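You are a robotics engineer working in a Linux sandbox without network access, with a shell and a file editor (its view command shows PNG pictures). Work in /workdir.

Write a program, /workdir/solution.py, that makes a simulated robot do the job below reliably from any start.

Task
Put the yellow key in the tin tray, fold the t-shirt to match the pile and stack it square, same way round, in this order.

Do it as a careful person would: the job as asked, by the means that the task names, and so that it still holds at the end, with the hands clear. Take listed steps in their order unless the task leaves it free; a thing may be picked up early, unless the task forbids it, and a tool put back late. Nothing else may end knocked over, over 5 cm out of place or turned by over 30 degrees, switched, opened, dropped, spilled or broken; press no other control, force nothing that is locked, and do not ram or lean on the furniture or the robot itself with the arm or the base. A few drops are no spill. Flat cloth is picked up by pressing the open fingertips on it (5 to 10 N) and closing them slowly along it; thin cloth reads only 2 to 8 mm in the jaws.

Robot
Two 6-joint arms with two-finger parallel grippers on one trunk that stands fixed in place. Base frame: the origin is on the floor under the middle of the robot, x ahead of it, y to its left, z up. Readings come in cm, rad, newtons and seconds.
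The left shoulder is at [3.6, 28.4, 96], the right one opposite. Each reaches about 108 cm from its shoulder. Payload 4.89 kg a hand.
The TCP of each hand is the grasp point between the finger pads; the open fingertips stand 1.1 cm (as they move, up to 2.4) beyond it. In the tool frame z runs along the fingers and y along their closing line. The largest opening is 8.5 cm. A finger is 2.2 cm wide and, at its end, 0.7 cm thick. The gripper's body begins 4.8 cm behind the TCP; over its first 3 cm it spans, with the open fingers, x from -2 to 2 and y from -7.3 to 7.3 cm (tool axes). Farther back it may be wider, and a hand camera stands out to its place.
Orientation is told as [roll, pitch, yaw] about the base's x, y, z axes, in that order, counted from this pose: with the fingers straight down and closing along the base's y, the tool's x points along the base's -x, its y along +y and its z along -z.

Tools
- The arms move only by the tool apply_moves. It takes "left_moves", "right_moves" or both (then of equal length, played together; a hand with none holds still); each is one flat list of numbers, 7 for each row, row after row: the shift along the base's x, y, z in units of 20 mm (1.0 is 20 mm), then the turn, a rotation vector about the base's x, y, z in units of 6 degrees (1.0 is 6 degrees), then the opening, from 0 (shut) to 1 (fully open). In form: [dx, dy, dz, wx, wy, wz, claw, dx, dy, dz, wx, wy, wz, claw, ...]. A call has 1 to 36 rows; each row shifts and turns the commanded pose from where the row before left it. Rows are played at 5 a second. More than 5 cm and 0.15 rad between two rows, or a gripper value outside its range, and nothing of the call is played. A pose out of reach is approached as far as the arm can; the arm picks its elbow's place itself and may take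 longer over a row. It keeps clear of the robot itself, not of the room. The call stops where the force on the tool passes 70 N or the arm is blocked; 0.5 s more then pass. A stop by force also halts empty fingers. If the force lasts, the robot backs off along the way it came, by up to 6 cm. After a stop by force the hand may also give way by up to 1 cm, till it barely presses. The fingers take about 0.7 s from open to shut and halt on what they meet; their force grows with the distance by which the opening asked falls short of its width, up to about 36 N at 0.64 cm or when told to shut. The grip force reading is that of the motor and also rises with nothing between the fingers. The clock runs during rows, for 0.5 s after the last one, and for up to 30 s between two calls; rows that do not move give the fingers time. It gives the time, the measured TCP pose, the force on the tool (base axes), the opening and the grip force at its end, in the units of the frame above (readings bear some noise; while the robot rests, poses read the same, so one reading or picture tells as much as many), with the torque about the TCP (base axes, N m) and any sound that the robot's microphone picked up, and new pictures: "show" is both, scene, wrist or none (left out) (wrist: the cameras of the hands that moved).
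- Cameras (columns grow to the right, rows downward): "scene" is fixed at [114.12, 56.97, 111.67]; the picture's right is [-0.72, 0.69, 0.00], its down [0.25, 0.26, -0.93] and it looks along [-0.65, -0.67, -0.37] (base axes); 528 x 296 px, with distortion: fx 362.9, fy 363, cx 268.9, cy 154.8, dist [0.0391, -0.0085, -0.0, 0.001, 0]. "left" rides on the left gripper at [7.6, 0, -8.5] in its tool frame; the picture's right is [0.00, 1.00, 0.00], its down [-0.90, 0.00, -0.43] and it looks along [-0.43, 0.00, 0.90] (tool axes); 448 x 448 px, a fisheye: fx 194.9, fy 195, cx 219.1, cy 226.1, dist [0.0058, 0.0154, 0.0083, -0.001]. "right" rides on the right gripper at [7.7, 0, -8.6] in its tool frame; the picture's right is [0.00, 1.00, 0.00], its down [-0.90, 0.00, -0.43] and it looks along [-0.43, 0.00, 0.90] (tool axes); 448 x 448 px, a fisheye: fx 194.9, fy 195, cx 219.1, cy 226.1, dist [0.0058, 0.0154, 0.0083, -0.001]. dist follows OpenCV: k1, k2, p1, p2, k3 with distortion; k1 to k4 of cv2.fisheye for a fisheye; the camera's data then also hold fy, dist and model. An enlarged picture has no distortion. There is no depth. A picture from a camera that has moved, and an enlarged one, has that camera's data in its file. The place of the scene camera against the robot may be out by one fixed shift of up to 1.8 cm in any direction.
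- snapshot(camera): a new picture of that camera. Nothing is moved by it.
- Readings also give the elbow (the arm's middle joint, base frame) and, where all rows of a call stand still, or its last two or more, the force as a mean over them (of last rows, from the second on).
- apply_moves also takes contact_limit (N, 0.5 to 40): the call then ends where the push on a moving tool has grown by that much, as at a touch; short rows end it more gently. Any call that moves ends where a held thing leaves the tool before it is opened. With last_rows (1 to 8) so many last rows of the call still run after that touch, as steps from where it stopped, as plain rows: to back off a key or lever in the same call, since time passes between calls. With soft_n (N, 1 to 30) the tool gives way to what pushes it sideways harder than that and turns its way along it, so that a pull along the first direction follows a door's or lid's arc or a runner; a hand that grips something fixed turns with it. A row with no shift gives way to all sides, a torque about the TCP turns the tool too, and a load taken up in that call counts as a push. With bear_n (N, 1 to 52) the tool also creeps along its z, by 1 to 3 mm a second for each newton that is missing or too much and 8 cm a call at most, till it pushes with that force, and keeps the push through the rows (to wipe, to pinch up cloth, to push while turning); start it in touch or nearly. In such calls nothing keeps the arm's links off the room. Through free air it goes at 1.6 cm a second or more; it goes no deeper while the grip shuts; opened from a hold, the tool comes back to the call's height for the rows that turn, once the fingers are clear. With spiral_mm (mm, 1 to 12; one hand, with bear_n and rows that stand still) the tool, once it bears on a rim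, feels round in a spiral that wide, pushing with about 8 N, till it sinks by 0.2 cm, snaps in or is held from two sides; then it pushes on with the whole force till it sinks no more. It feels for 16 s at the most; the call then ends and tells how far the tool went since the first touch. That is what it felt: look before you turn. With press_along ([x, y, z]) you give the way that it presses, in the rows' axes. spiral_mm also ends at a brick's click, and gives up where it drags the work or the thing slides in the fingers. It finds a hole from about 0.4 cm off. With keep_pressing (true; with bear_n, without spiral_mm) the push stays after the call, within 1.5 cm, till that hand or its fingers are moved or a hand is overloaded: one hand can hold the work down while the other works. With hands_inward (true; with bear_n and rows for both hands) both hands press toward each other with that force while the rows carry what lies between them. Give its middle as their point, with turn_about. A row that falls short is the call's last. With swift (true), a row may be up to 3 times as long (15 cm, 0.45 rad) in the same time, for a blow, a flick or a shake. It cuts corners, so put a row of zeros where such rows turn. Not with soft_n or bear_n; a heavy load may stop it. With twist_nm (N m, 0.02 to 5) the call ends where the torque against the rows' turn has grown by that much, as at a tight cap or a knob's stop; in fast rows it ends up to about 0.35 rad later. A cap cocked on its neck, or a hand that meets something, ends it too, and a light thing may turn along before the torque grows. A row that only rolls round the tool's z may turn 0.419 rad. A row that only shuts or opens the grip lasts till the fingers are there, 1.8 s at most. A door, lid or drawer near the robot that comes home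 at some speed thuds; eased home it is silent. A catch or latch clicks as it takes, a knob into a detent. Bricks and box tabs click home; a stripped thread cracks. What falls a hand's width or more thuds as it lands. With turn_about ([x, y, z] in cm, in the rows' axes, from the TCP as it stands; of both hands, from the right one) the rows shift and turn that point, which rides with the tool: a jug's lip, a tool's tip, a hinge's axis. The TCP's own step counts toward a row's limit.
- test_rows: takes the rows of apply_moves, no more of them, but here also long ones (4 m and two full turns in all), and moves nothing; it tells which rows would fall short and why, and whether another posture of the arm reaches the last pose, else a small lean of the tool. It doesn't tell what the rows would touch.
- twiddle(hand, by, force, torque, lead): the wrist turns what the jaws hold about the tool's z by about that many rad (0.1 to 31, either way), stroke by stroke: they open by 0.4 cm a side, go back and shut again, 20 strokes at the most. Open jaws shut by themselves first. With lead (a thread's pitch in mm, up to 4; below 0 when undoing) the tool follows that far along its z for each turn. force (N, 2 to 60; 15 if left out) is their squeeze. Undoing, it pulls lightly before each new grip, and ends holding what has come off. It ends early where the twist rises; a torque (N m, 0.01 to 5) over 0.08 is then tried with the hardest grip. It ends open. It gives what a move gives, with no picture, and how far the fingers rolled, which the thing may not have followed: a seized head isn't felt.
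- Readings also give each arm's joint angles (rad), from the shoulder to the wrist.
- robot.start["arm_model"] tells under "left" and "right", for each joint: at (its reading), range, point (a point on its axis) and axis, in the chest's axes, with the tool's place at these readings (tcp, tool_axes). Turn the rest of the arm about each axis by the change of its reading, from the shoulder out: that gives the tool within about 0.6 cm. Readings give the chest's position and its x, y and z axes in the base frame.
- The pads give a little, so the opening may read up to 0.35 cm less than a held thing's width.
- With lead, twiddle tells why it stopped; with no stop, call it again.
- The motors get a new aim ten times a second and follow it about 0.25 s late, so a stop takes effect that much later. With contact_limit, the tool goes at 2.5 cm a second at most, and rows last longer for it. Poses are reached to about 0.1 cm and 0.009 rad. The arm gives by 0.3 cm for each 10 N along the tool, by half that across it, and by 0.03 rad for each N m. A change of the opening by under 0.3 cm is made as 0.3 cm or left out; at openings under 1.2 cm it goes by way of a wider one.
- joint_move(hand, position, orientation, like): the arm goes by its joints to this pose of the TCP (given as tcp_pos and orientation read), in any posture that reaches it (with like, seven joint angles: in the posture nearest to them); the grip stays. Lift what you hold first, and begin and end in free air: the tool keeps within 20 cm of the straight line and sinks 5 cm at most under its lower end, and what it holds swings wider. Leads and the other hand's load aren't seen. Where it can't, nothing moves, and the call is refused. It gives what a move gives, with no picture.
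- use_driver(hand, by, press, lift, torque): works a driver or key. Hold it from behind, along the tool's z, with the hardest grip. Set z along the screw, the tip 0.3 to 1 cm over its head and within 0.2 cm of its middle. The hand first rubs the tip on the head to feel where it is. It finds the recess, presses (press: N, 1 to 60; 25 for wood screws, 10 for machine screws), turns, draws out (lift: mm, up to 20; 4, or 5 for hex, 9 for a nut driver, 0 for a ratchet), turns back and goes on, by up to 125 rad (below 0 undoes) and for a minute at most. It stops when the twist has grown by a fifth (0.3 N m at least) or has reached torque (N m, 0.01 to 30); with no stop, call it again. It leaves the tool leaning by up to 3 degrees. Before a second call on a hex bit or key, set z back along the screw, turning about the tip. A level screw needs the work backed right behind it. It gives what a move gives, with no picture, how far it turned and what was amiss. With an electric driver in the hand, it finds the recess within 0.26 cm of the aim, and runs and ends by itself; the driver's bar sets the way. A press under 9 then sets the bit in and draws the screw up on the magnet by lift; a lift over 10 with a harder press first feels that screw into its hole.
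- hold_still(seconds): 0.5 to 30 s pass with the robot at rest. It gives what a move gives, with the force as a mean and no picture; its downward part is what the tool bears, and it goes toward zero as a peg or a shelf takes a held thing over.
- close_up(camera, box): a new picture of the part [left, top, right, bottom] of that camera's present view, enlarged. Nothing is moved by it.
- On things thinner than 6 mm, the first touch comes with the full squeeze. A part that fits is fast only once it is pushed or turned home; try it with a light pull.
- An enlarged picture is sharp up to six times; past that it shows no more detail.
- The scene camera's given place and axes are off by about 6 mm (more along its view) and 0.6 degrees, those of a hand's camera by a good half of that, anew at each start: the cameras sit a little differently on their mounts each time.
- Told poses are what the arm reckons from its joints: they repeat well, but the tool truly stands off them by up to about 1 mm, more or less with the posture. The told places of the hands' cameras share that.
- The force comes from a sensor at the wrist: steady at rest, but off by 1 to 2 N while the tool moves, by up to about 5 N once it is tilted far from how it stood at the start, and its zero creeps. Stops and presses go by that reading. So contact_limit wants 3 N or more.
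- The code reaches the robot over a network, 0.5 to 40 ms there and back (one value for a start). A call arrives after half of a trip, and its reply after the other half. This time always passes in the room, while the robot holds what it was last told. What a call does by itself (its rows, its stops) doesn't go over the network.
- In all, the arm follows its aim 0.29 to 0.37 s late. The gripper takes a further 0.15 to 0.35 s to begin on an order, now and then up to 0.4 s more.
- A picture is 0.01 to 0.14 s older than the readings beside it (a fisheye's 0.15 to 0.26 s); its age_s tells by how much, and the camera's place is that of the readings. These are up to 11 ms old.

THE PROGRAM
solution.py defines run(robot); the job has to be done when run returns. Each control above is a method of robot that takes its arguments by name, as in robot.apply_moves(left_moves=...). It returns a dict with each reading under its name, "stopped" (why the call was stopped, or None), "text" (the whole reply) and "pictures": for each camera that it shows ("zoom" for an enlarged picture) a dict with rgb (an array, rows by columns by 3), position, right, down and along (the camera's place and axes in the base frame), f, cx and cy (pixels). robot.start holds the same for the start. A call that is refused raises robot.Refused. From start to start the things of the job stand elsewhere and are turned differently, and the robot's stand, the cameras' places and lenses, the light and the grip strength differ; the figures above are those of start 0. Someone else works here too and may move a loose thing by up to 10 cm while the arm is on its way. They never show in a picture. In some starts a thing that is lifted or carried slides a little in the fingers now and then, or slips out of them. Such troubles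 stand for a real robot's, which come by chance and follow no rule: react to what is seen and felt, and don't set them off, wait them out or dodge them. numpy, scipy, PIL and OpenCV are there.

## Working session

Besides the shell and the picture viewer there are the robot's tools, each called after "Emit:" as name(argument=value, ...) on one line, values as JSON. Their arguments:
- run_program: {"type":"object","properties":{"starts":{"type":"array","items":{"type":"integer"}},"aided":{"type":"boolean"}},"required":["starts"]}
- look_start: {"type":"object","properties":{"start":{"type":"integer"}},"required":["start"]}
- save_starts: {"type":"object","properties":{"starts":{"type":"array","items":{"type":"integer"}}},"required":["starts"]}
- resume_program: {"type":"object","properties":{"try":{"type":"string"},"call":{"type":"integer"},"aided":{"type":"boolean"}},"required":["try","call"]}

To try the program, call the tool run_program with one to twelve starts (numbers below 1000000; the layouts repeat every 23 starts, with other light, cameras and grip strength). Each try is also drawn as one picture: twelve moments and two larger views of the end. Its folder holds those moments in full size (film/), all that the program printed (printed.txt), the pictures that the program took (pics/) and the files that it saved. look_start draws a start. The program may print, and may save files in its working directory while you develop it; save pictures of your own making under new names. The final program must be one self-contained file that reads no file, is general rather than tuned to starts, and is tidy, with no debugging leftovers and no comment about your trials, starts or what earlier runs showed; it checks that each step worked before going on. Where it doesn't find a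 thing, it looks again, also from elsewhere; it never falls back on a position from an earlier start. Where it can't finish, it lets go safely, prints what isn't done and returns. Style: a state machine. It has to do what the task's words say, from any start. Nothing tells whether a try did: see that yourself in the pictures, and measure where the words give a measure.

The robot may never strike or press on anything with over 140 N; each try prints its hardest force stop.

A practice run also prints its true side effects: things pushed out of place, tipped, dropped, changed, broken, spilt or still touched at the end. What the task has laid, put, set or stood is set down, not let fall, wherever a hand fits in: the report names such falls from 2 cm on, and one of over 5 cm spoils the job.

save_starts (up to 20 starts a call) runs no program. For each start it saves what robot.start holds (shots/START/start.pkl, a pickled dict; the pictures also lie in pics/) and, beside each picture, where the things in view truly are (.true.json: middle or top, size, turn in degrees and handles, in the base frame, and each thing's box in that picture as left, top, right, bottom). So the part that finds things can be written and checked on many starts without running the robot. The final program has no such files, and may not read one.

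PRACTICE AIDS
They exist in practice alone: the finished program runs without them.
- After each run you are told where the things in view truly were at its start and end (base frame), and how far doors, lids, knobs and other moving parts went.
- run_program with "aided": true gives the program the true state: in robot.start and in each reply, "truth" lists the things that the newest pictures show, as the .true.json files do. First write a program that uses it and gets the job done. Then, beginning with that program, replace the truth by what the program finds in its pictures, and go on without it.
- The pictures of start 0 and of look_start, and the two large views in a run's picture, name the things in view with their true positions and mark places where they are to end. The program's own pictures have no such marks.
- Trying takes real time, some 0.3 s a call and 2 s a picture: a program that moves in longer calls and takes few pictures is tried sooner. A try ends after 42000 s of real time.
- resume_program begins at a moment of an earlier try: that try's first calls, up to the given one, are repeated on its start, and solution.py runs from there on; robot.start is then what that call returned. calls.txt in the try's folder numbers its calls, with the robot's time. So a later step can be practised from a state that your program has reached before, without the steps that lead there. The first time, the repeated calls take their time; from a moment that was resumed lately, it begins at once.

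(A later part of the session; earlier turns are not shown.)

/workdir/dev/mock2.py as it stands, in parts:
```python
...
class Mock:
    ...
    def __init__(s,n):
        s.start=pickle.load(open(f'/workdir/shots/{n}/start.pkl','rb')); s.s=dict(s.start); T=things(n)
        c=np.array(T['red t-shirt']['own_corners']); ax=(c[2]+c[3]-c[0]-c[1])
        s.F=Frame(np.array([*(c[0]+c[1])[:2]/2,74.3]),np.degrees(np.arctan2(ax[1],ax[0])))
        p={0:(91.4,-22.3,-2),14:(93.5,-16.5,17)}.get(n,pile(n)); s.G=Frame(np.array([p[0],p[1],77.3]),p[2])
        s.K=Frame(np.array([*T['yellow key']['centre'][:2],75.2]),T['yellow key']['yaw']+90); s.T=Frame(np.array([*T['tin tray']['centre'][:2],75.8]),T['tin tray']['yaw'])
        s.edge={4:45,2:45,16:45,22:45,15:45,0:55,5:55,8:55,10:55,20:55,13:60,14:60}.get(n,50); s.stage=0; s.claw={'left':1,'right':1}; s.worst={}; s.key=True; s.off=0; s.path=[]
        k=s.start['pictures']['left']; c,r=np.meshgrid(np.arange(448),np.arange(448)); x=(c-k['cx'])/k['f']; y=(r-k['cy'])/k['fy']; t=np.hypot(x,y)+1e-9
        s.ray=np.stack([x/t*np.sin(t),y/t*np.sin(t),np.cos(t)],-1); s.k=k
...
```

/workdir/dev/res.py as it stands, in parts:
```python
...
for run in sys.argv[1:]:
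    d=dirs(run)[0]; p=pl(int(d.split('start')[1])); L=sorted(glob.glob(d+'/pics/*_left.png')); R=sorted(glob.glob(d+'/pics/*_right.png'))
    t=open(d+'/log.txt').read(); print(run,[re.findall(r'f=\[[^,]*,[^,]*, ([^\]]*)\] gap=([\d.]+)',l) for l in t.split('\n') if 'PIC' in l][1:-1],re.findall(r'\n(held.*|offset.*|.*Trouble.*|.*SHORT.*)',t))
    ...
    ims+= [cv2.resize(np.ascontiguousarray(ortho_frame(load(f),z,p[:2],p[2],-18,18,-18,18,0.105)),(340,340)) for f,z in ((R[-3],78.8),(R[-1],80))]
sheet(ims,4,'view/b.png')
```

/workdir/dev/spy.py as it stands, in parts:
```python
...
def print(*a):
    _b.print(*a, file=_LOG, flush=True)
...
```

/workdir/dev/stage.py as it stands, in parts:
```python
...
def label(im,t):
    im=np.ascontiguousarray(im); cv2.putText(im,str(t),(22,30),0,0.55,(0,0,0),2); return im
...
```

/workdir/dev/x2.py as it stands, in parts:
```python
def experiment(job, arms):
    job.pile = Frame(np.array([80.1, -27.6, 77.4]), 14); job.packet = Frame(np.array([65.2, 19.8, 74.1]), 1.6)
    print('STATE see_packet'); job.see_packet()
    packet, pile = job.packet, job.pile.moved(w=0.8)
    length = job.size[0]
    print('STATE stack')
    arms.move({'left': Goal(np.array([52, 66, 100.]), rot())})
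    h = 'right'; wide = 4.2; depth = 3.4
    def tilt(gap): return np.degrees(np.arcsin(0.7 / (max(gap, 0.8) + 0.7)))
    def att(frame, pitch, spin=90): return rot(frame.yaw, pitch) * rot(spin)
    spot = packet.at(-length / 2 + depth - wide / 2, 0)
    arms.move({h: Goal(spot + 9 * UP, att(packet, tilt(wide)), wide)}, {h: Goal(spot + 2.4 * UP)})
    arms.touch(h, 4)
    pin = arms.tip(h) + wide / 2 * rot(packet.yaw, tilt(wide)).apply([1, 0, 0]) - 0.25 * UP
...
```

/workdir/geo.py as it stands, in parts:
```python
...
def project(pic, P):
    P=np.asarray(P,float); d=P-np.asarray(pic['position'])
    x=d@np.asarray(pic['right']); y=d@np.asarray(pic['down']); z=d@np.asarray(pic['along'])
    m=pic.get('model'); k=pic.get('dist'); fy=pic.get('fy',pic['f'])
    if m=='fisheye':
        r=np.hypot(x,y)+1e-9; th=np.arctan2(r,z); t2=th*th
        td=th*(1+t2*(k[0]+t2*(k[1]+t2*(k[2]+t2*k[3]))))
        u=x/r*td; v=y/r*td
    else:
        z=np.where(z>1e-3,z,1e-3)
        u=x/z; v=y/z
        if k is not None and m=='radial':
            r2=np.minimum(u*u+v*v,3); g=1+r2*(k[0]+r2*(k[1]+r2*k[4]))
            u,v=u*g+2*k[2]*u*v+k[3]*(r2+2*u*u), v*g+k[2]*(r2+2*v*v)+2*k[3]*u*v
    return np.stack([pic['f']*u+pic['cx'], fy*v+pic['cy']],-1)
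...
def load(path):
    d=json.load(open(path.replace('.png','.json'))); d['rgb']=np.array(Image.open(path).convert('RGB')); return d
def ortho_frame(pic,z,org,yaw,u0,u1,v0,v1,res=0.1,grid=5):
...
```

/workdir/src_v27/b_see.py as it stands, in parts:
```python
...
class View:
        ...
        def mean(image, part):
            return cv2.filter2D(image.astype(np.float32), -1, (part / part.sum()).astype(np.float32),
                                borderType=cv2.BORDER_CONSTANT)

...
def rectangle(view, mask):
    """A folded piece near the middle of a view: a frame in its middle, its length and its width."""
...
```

View /workdir/view/a.png

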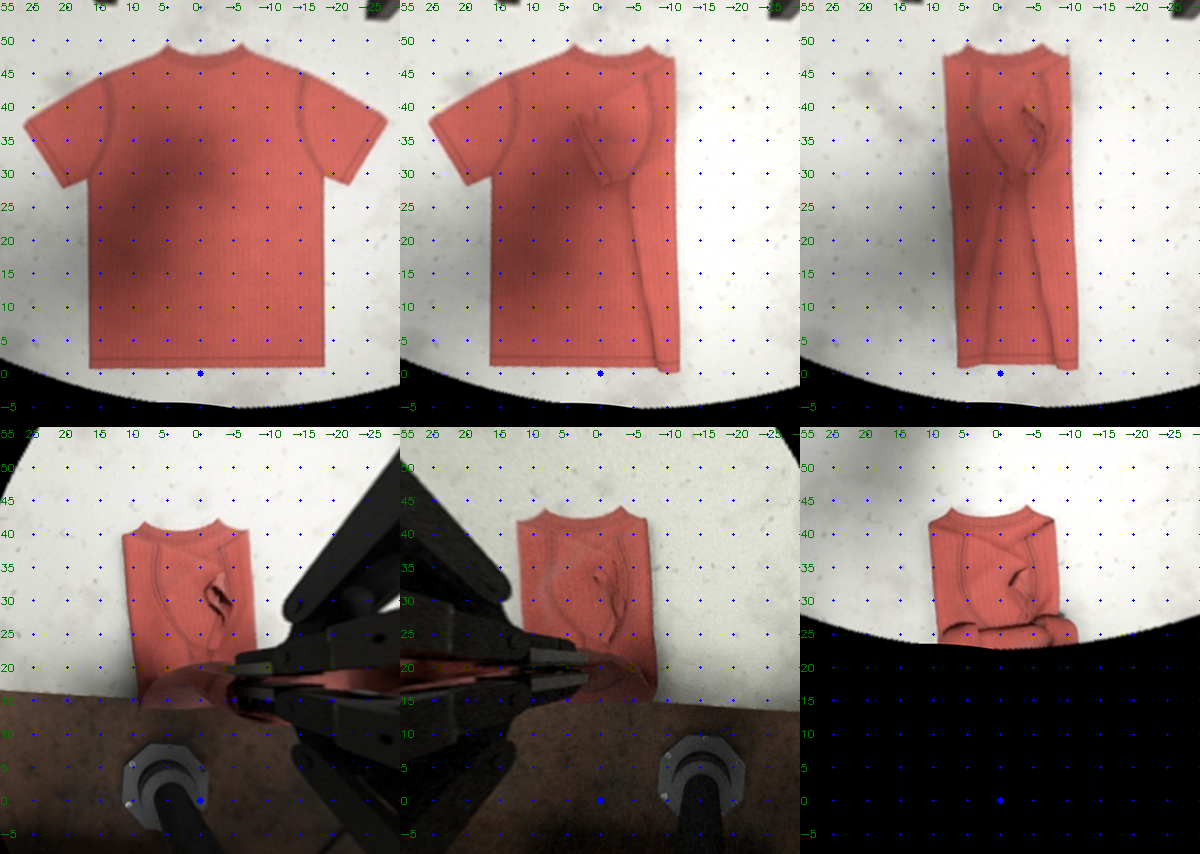

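```bash
cd /workdir; cat > dev/sides.py <<'E'
import sys,glob,re,numpy as np
for run in sys.argv[1:]:
  for d in sorted(glob.glob(f'runs/{run}_start*'),key=lambda d:int(d.split('start')[1])):
    try: t=open(d+'/log.txt').read()
    except: continue
    hw=float((re.findall(r"'HALF_WIDTH': ([\d.]+)",t) or [10.5])[0])
    def att(st):
        b=t.split('STATE '+st)[1].split('STATE')[0]
        ls=[l for l in b.split('\n') if l.startswith('  #')]
        return re.findall(r'l (\[.*?\]) o=(\[.*?\])',ls[-3])[0], re.findall(r'gap=([\d.]+)',ls[-3])[0], re.findall(r'spot (\[.*?\]) (\[.*?\])',b)[0][1]
    try:
        r=np.array(re.findall(r'right edge \[(.*?)\]',t)[0].split(),float)
        e=[np.array(x.split(),float) for x in re.findall(r'\nedges \[(.*?)\] \[(.*?)\]',t)[0]]
    except Exception: continue
    a,b=att('fold_right'),att('fold_left')
    plan=np.clip(2*hw+np.median(r),hw-.7,hw+.7)
    w=e[1]-e[0]
    print(d[5:].replace('_start','/'),'R',a[2].replace(' ','').replace('.',','),a[0][1].replace(' ',''),a[1],'err %.1f'%(-r[3:].mean()-hw),'| L',b[0][0].replace(' ',''),b[0][1].replace(' ',''),b[1],'werr %.1f'%(w[3:].mean()+r[3:].mean()-plan),'w %.1f %.1f'%(w[0],w[-1]),'sh',re.findall(r'\nshare ([\d.]+)',t)[0])
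E
python3 dev/sides.py 026 027 028
```

```text
027/3 R [0,0,-3,] [-42,0,-3] 0.29 err 0.9 | L [92.9,33.5,77.8] [42,0,-3] 0.4 werr -0.4 w 20.6 21.2 sh 0.97
027/4 R [0,-6,-7,] [-42,0,-7] 0.31 err -0.2 | L [90.5,15.6,78.0] [35,-5,-7] 0.31 werr -0.2 w 20.4 21.6 sh 0.99
027/5 R [0,-4,-11,] [-29,-22,-14] 0.31 err 0.0 | L [99.8,32.9,77.9] [40,-9,-11] 0.41 werr -0.7 w 19.6 21.2 sh 0.96
027/8 R [-0,-18,-9,] [-33,-19,-5] 0.24 err -0.5 | L [101.6,31.0,77.6] [35,-24,-2] 0.24 werr -0.1 w 20.1 21.5 sh 0.74
027/10 R [0,-14,1,] [-42,0,1] 0.32 err -0.8 | L [94.2,23.5,77.8] [34,-12,1] 0.36 werr 0.5 w 20.8 21.8 sh 1.0
027/11 R [0,-12,-3,] [-42,0,-3] 0.35 err -0.7 | L [95.5,25.1,77.9] [34,-12,-2] 0.29 werr -0.4 w 19.6 21.0 sh 0.74
027/12 R [0,-2,0,] [-41,0,0] 0.27 err -0.4 | L [93.3,32.2,77.8] [42,-4,0] 0.41 werr 0.3 w 20.6 22.0 sh 0.97
027/13 R [-0,-26,-14,] [-22,-36,-21] 0.37 err -0.5 | L [104.4,20.3,77.9] [19,-32,-7] 0.21 werr 0.2 w 20.6 21.8 sh 0.96
027/15 R [0,-4,1,] [-42,0,1] 0.29 err -0.6 | L [90.0,22.0,77.8] [42,-8,1] 0.38 werr -0.5 w 19.8 21.0 sh 0.87
027/16 R [0,-6,1,] [-42,1,1] 0.28 err -0.0 | L [87.9,17.6,77.7] [42,-8,1] 0.32 werr -0.1 w 20.6 21.4 sh 0.99
027/17 R [0,-20,-4,] [-38,1,-5] 0.24 err -0.2 | L [95.2,15.8,77.9] [31,-21,-2] 0.27 werr -0.2 w 19.4 21.6 sh 0.98
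027/22 R [-0,-16,5,] [-42,0,5] 0.34 err 0.3 | L [92.7,20.9,77.9] [32,-15,6] 0.3 werr 0.0 w 20.8 21.6 sh 0.97
028/0 R [0,-40,-15,] [-42,-4,5] 0.32 err -1.0 | L [99.9,18.9,78.0] [13,-29,11] 0.28 werr -1.5 w 18.0 18.8 sh 0.59
028/1 R [0,-26,-31,] [-42,-8,-1] 0.33 err -1.2 | L [97.8,18.0,78.1] [18,-20,2] 0.26 werr -0.9 w 16.8 19.4 sh 0.97
028/2 R [0,0,-6,] [-42,0,-7] 0.32 err 1.2 | L [91.0,24.3,77.7] [42,0,-7] 0.36 werr -0.2 w 19.0 21.2 sh 0.94
028/6 R [0,0,-7,] [-42,-4,-7] 0.27 err 0.3 | L [93.3,27.0,77.7] [42,-4,-7] 0.32 werr -0.7 w 19.6 20.4 sh 0.97
028/7 R [0,-14,-2,] [-42,-4,-2] 0.23 err -0.4 | L [96.7,24.3,77.8] [34,-16,-1] 0.3 werr 0.1 w 20.2 21.1 sh 0.95
028/9 R [0,-2,0,] [-42,0,0] 0.31 err 0.6 | L [93.0,28.4,77.7] [42,-8,0] 0.36 werr 0.2 w 20.4 21.2 sh 0.93
028/13 R [-0,-26,-14,] [-17,-35,-22] 0.37 err -1.0 | L [104.2,20.3,77.9] [19,-33,-7] 0.23 werr 0.1 w 20.2 21.1 sh 0.97
028/14 R [0,-22,-12,] [-21,-29,-13] 0.28 err 0.1 | L [104.4,29.0,77.9] [20,-26,-3] 0.19 werr -0.2 w 20.8 20.8 sh 0.99
028/18 R [0,-20,-1,] [-42,0,4] 0.27 err -0.5 | L [91.2,14.5,77.9] [33,-20,4] 0.33 werr -0.8 w 19.0 20.0 sh 0.71
028/19 R [0,-10,-8,] [-41,-8,-8] 0.28 err -0.2 | L [95.5,21.1,78.0] [31,-9,-7] 0.36 werr 0.1 w 20.8 21.8 sh 1.0
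028/20 R [0,-38,5,] [-42,0,10] 0.22 err 0.5 | L [98.5,23.1,78.0] [19,-28,15] 0.33 werr -0.8 w 19.4 20.6 sh 1.0
028/21 R [-0,-4,0,] [-42,0,0] 0.35 err 0.2 | L [89.0,20.0,77.9] [38,-4,0] 0.31 werr -0.1 w 20.0 21.6 sh 0.98
```

```bash
cd /workdir; cat > dev/measure.py <<'E'
"""Parallax-free widths from the three measuring pictures, and the true corners."""
import sys, glob, re, numpy as np, cv2
sys.path.insert(0,'/workdir')
from geo import *
from scipy import ndimage
run=sys.argv[1]; ims=[]
for d in sorted(glob.glob(f'runs/{run}_start*'),key=lambda d:int(d.split('start')[1])):
    n=int(d.split('start')[1]); t=open(d+'/log.txt').read()
    if 'STATE stack' not in t: continue
    T=[eval(x) for x in re.findall(r'TRUTH (.*)',t)]
    pile=max((x for x in T if x['name'].startswith('folded')),key=lambda x:x['centre'][2]); sh=[x for x in T if x['name']=='red t-shirt'][0]
    yaw=pile['yaw']+90; c,s=np.cos(np.radians(yaw)),np.sin(np.radians(yaw))
    loc=lambda p:(np.array(p)[...,:2]-pile['centre'][:2])@np.array([[c,-s],[s,c]])
    fs=sorted(glob.glob(d+'/pics/*_right.png'))[-3:]
    out=[]
    for f,side in zip(fs,(1,-1)):
        im=ortho_frame(load(f),79.0,pile['centre'],yaw,-18,18,-18,18,0.1,0).astype(float)
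        red=ndimage.binary_opening(im[...,0]-im[...,1]>0.25*im[...,0]+3,iterations=2)
        lab,_=ndimage.label(ndimage.binary_fill_holes(red)); red=lab==lab[180,180]
        rows=red[90:271:30]
        out.append(18-0.1*rows.argmax(1) if side>0 else -18+0.1*rows[:,::-1].argmax(1))
    k=loc(sh['corners'])
    print(n,t.split('\n')[0].replace("'",'').replace(' ','')[:60],'L',out[0].round(1)[[0,3,6]],'R',out[1].round(1)[[0,3,6]],'w %.1f'%(out[0].max()-out[1].min()),'| true u %.1f %.1f v %.1f %.1f'%(k[:,0].min(),k[:,0].max(),k[:,1].min(),k[:,1].max()),'c',loc(sh['centre']).round(1),'neck',loc(sh['neck']).round(1),'top',sh['top_z'])
    im=np.ascontiguousarray(ortho_frame(load(fs[2]),79.5,pile['centre'],yaw,-18,18,-18,18,0.115))
    P=lambda u,v:(int((18-v)/0.115),int((18-u)/0.115))
    cv2.rectangle(im,P(12.2,10.75),P(-12.2,-10.75),(0,200,0),1)
    for u,v in k: cv2.circle(im,P(u,v),3,(0,0,0),-1)
    cv2.putText(im,str(n),(25,30),0,0.6,(0,0,0),2); ims.append(im)
while len(ims)%4: ims.append(ims[0]*0)
Image.fromarray(np.vstack([np.hstack(ims[i:i+4]) for i in range(0,len(ims),4)])).save('view/a.png')
E
python3 dev/measure.py 028
```

```text
1 {HALF_WIDTH:10.2,HANG:24.4,RELEASE:2.7} L [ 9.  10.   9.4] R [-12.3 -11.7  -9.8] w 22.7 | true u -12.0 11.2 v -11.9 8.8 c [-1.2 -0.9] neck [11.8 -1.5] top 82.7
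2 {HALF_WIDTH:10.2,HANG:24.4,RELEASE:2.7} L [ 9.7 10.   9.7] R [-10.4 -11.2  -9.7] w 21.7 | true u -12.2 10.9 v -9.9 9.6 c [-1.1  0.2] neck [11.2 -2.2] top 82.6
6 {HALF_WIDTH:10.2,HANG:24.4,RELEASE:2.7} L [10.3  9.6  9.2] R [-11.9 -11.5 -10.4] w 22.3 | true u -11.2 10.8 v -11.1 10.8 c [-1.  -0.4] neck [10.7 -3.1] top 82.0
7 {HALF_WIDTH:10.2,HANG:24.4,RELEASE:3.4} L [11.9 10.7  9.8] R [-12.8 -12.3 -10.7] w 24.7 | true u -10.1 11.2 v -12.0 12.4 c [ 0.1 -0.4] neck [11.9 -0.1] top 81.8
9 {HALF_WIDTH:10.2,HANG:24.4,RELEASE:3.4} L [11.8 11.3 10.9] R [-10.7 -11.1  -9.5] w 23.4 | true u -11.4 11.0 v -10.9 11.0 c [-0.6  0.4] neck [11.3 -0.5] top 82.4
13 {HALF_WIDTH:10.5,HANG:24.4,CAUGHT:2.2,RELEASE:2.7} L [10.7 10.1  9.9] R [-11.5 -12.8 -12.5] w 23.5 | true u -12.1 10.4 v -12.1 10.9 c [-1.7 -1.3] neck [10.2 -1.9] top 81.9
14 {HALF_WIDTH:10.2,HANG:24.4,RELEASE:3.4} L [9.6 9.8 9.1] R [-11.1 -12.3 -11.7] w 22.4 | true u -13.4 11.3 v -11.3 9.9 c [-1.3 -1. ] neck [10.2 -3. ] top 82.1
18 {HALF_WIDTH:10.2,HANG:24.4,RELEASE:3.4} L [12.4 11.3 10.4] R [-12.2 -12.5 -12.3] w 25.1 | true u -11.8 9.2 v -12.6 12.4 c [-1.4 -0.5] neck [10.9  0.3] top 81.9
19 {HALF_WIDTH:10.5,HANG:24.4,CAUGHT:2.2,RELEASE:2.7} L [10.6  9.9  9.9] R [-11.9 -11.6 -10.3] w 22.5 | true u -11.6 10.9 v -11.0 11.0 c [-0.5 -0.2] neck [11.8 -0.7] top 81.7
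20 {HALF_WIDTH:10.5,HANG:24.4,CAUGHT:2.2,RELEASE:2.7} L [11.3 11.  10.3] R [-10.2 -11.5  -9.8] w 22.8 | true u -11.4 11.2 v -9.8 11.0 c [-0.7  0.9] neck [11.2 -0.1] top 82.7
21 {HALF_WIDTH:10.5,HANG:24.4,CAUGHT:2.2,RELEASE:2.7} L [13.6 12.6 11.7] R [ -9.9 -10.5  -9.3] w 24.1 | true u -10.5 11.0 v -10.5 12.9 c [-0.1  0.9] neck [12.1  0.8] top 81.7
```

View /workdir/view/a.png

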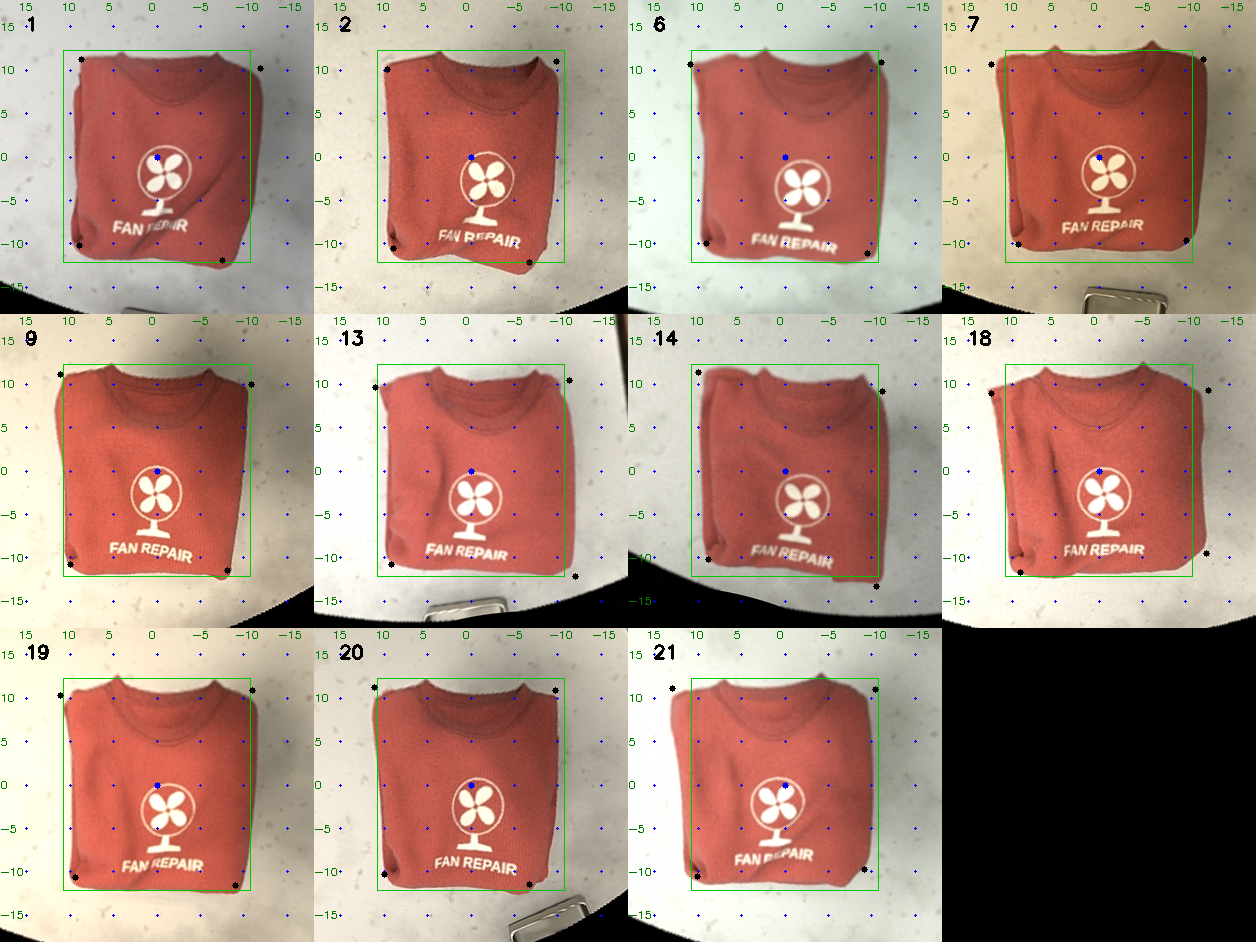

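```bash
cd /workdir; cat > dev/packets.py <<'E'
import sys, glob, re, numpy as np, cv2
sys.path.insert(0,'/workdir')
from geo import *
run=sys.argv[1]; ims=[]
for d in sorted(glob.glob(f'runs/{run}_start*'),key=lambda d:int(d.split('start')[1])):
    n=int(d.split('start')[1]); t=open(d+'/log.txt').read()
    if 'STATE stack' not in t: continue
    m=re.findall(r'packet Frame\(origin=array\(\[(.*?)\]\), yaw=(?:np.float64\()?([-\d.e]+)',t)[0]
    o=np.array(m[0].split(','),float); yaw=float(m[1])
    f=sorted(glob.glob(d+'/pics/*_left.png'))[-1]
    im=np.ascontiguousarray(ortho_frame(load(f),75,o,yaw,-18,18,-18,18,0.115))
    cv2.putText(im,str(n),(25,30),0,0.6,(0,0,0),2); ims.append(im)
    print(n,' '.join(re.findall(r'\n(far .*|held.*?R [\d.]+)',t)))
while len(ims)%4: ims.append(ims[0]*0)
Image.fromarray(np.vstack([np.hstack(ims[i:i+4]) for i in range(0,len(ims),4)])).save('view/b.png')
E
python3 dev/packets.py 028
```

```text
1 far 25.3 middle [1.  1.2] neck 24.7 share 1.0 held [[-9.0, -7.7, 0.4], [7.1, -7.3, 0.5]] R 8.7
2 far 25.1 middle [0.9 1. ] neck 24.5 share 1.0 held [[-9.1, -8.9, 0.6], [7.0, -8.4, 0.4]] R 10.8
6 far 24.1 middle [0.9 0.9] neck 23.1 share 1.0 held [[-8.5, -8.6, 0.4], [7.5, -7.9, 0.6]] R 10.1
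7 far 24.3 middle [ 0.1 -0.1] neck 23.7 share 1.0 held [[-8.7, -9.0, 0.4], [7.4, -8.2, 0.6]] R 9.6
9 far 25.7 middle [0.4 0.4] neck 25.4 share 1.0 held [[-9.4, -9.3, 0.5], [6.8, -8.4, 0.6]] R 10.5
13 far 24.3 middle [-0.4 -0.8] neck 23.7 share 1.0 held [[-8.4, -9.0, 0.6], [7.4, -8.2, 0.8]] R 9.1
14 far 25.1 middle [-0. -0.] neck 24.4 share 1.0 held [[-8.7, -9.2, 0.6], [6.4, -8.0, 1.0]] R 10.2
18 far 23.4 middle [1.2 1.3] neck 22.7 share 1.0 held [[-8.6, -8.1, 0.4], [7.6, -7.5, 0.5]] R 9.6
19 far 25.7 middle [1.1 1.1] neck 25.1 share 1.0 held [[-8.7, -9.4, 0.5], [7.4, -8.5, 0.8]] R 10.1
20 far 24.7 middle [-0.5 -0.4] neck 24.1 share 1.0 held [[-8.9, -8.6, 0.6], [7.3, -7.7, 0.5]] R 11.1
21 far 25.3 middle [-0.1 -0.1] neck 25.0 share 1.0 held [[-8.9, -8.8, 0.5], [7.1, -8.6, 0.5]] R 10.4
```

View /workdir/view/b.png

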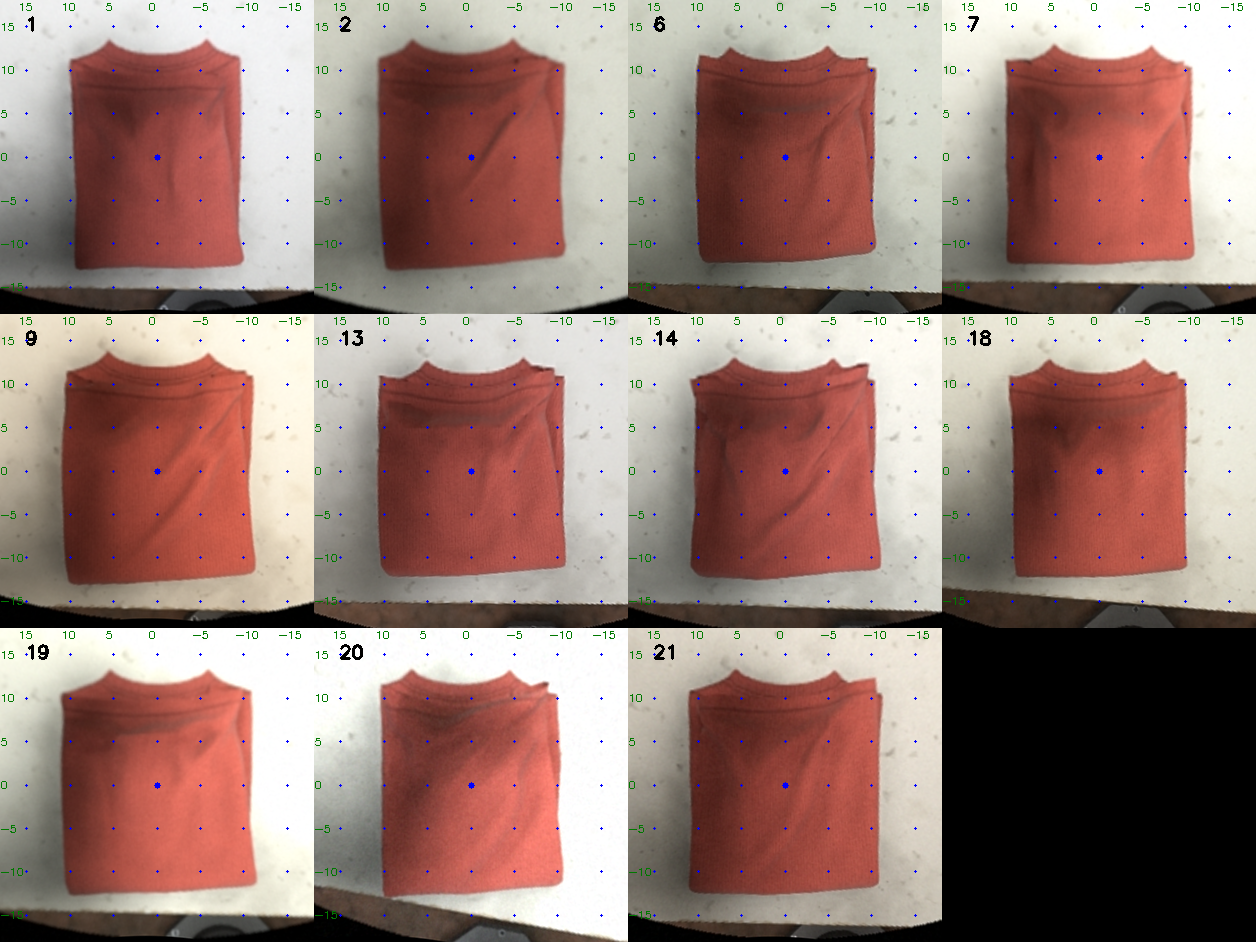

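```bash
cd /workdir; ls runs/028_start19/film; python3 - <<'E'
from PIL import Image
import numpy as np
ims=[]
for n in (2,6,9,19,20,21):
    im=Image.open(f'runs/028_start{n}/film.png').convert('RGB').crop((0,680,420,960))
    ims.append(np.array(im))
Image.fromarray(np.vstack([np.hstack(ims[:3]),np.hstack(ims[3:])])).save('view/a.png')
E
```

```text
00_0s.png
01_13s.png
02_25s.png
03_32s.png
04_45s.png
05_58s.png
06_70s.png
07_81s.png
08_92s.png
09_97s.png
10_112s.png
11_125s.png
```

View /workdir/view/a.png

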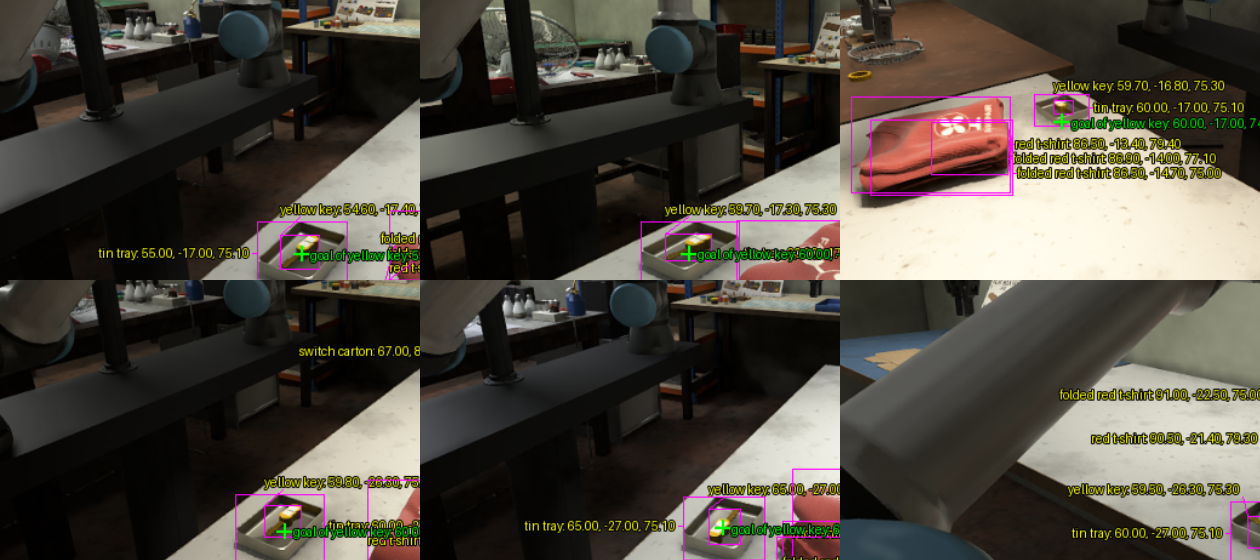

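```bash
cd /workdir; cat > dev/side.py <<'E'
import sys, glob, re, numpy as np, cv2
sys.path.insert(0,'/workdir')
from geo import *; from layouts import *
def pl(n): return {0:(91.4,-22.3,-2),14:(93.5,-16.5,17)}.get(n%23) or pile(n%23)
run=sys.argv[1]; ims=[]
for d in sorted(glob.glob(f'runs/{run}_start*'),key=lambda d:int(d.split('start')[1])):
    n=int(d.split('start')[1]); cam=load(d+'/pics/000_scene.png'); p=pl(n)
    im=np.array(Image.open(sorted(glob.glob(d+'/film/*.png'))[-1]).convert('RGB')); k=im.shape[1]/cam['rgb'].shape[1]
    c=project(cam,[p[0],p[1],78])*k; s=cam['f']*k*19/np.linalg.norm(np.array([p[0],p[1],78])-cam['position'])
    M=np.array([[s/157,0,c[0]-s],[0,s/157,c[1]-s*0.7]])
    im=cv2.warpAffine(im,M,(314,220),flags=cv2.INTER_CUBIC|cv2.WARP_INVERSE_MAP)
    cv2.putText(im,str(n),(5,20),0,0.6,(0,160,0),2); ims.append(im)
while len(ims)%4: ims.append(ims[0]*0)
Image.fromarray(np.vstack([np.hstack(ims[i:i+4]) for i in range(0,len(ims),4)])).save('view/b.png')
E
python3 dev/side.py 028
```

```text
(no output)
```

View /workdir/view/b.png

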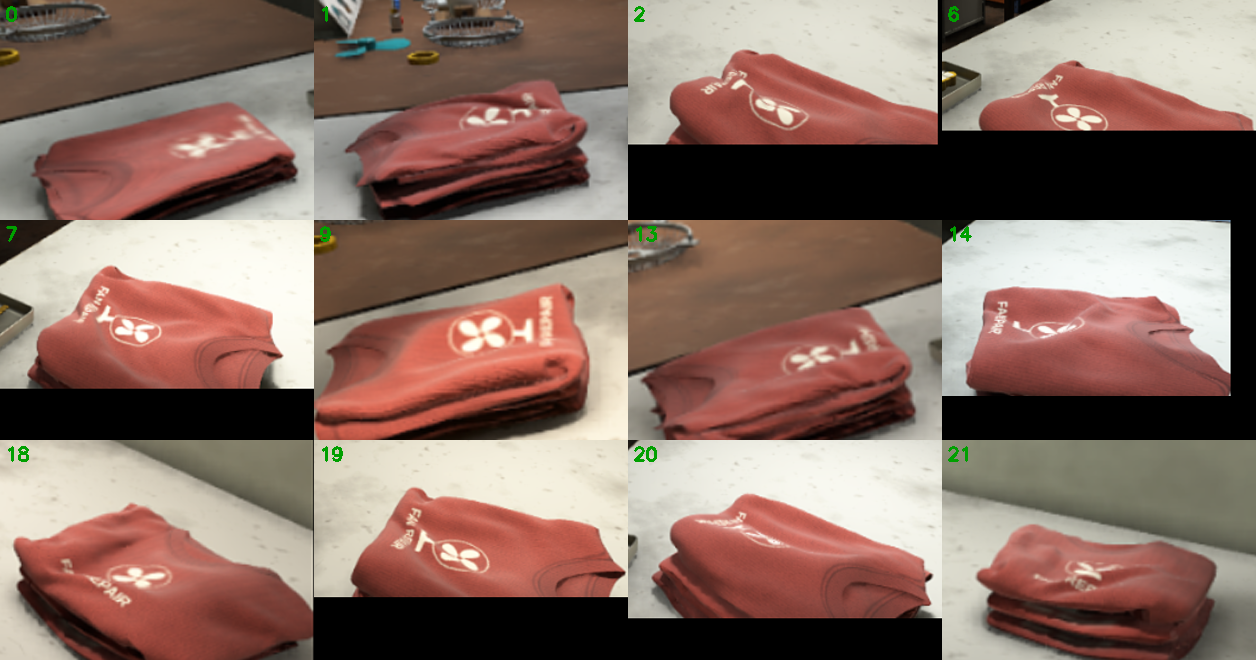

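```bash
cd /workdir; python3 dev/measure.py 028 > /tmp/m.txt; python3 - <<'E'
import re,numpy as np
for l in open('/tmp/m.txt'):
    n=l.split()[0]; t=open(f'runs/028_start{n}/log.txt').read()
    L=np.array(re.findall(r' L \[(.*?)\]',l)[0].split(),float); R=np.array(re.findall(r' R \[(.*?)\]',l)[0].split(),float)
    w=float(re.findall(r'\npacket.*\) \[[\d. ]+? ([\d.]+) ?\] pile',t)[0]); end=float(re.findall(r' end ([\d.]+)',t)[0]); st=re.findall(r'start (-[\d.]+)',t)[0]
    P=re.findall(r'pile Frame\(origin=array\(\[(.*?)\]\), yaw=(?:np.float64\()?([-\d.e]+)',t)[0]
    T=[eval(x) for x in re.findall(r'TRUTH (.*)',t)]; pile=max((x for x in T if x['name'].startswith('folded')),key=lambda x:x['centre'][2])
    print(n,'w',w,'end',end,'start',st,'L-end %.1f'%(L.mean()-end),'finalw-w %.1f'%(L.mean()-R.mean()-w),'mid %.1f'%((L.mean()+R.mean())/2),'pile err',(np.array(P[0].split(','),float)[:2]-pile['centre'][:2]).round(1),round(float(P[1])-pile['yaw']-90,1))
E
```

```text
1 w 19.4 end 7.6 start -11.0 L-end 1.9 finalw-w 1.3 mid -0.9 pile err [-0.1 -0.2] -0.3
2 w 21.2 end 8.6 start -11.0 L-end 1.2 finalw-w -1.0 mid -0.3 pile err [-0.6 -0. ] 0.0
6 w 20.4 end 8.3 start -11.0 L-end 1.4 finalw-w 0.6 mid -0.8 pile err [-0.3 -0.5] -0.4
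7 w 21.2 end 8.0 start -11.0 L-end 2.8 finalw-w 1.5 mid -0.6 pile err [ 0.2 -0.4] -0.3
9 w 21.6 end 8.5 start -11.0 L-end 2.8 finalw-w 0.2 mid 0.5 pile err [-0.5  0.2] -0.3
13 w 21.4 end 7.6 start -9.75 L-end 2.6 finalw-w 1.1 mid -1.0 pile err [ 0.2 -0.1] -0.3
14 w 21.0 end 8.3 start -11.0 L-end 1.2 finalw-w 0.2 mid -1.1 pile err [-0.1 -0.5] 0.4
18 w 19.8 end 8.0 start -9.75 L-end 3.4 finalw-w 3.9 mid -0.5 pile err [ 0. -0.] 0.2
19 w 21.8 end 8.1 start -11.0 L-end 2.0 finalw-w -0.4 mid -0.6 pile err [-0.9 -0.5] -0.9
20 w 20.4 end 8.6 start -11.0 L-end 2.3 finalw-w 1.0 mid 0.2 pile err [-0.6 -0.2] -0.8
21 w 21.8 end 8.2 start -11.0 L-end 4.4 finalw-w 0.7 mid 1.4 pile err [-0.6  0.4] 0.0
```

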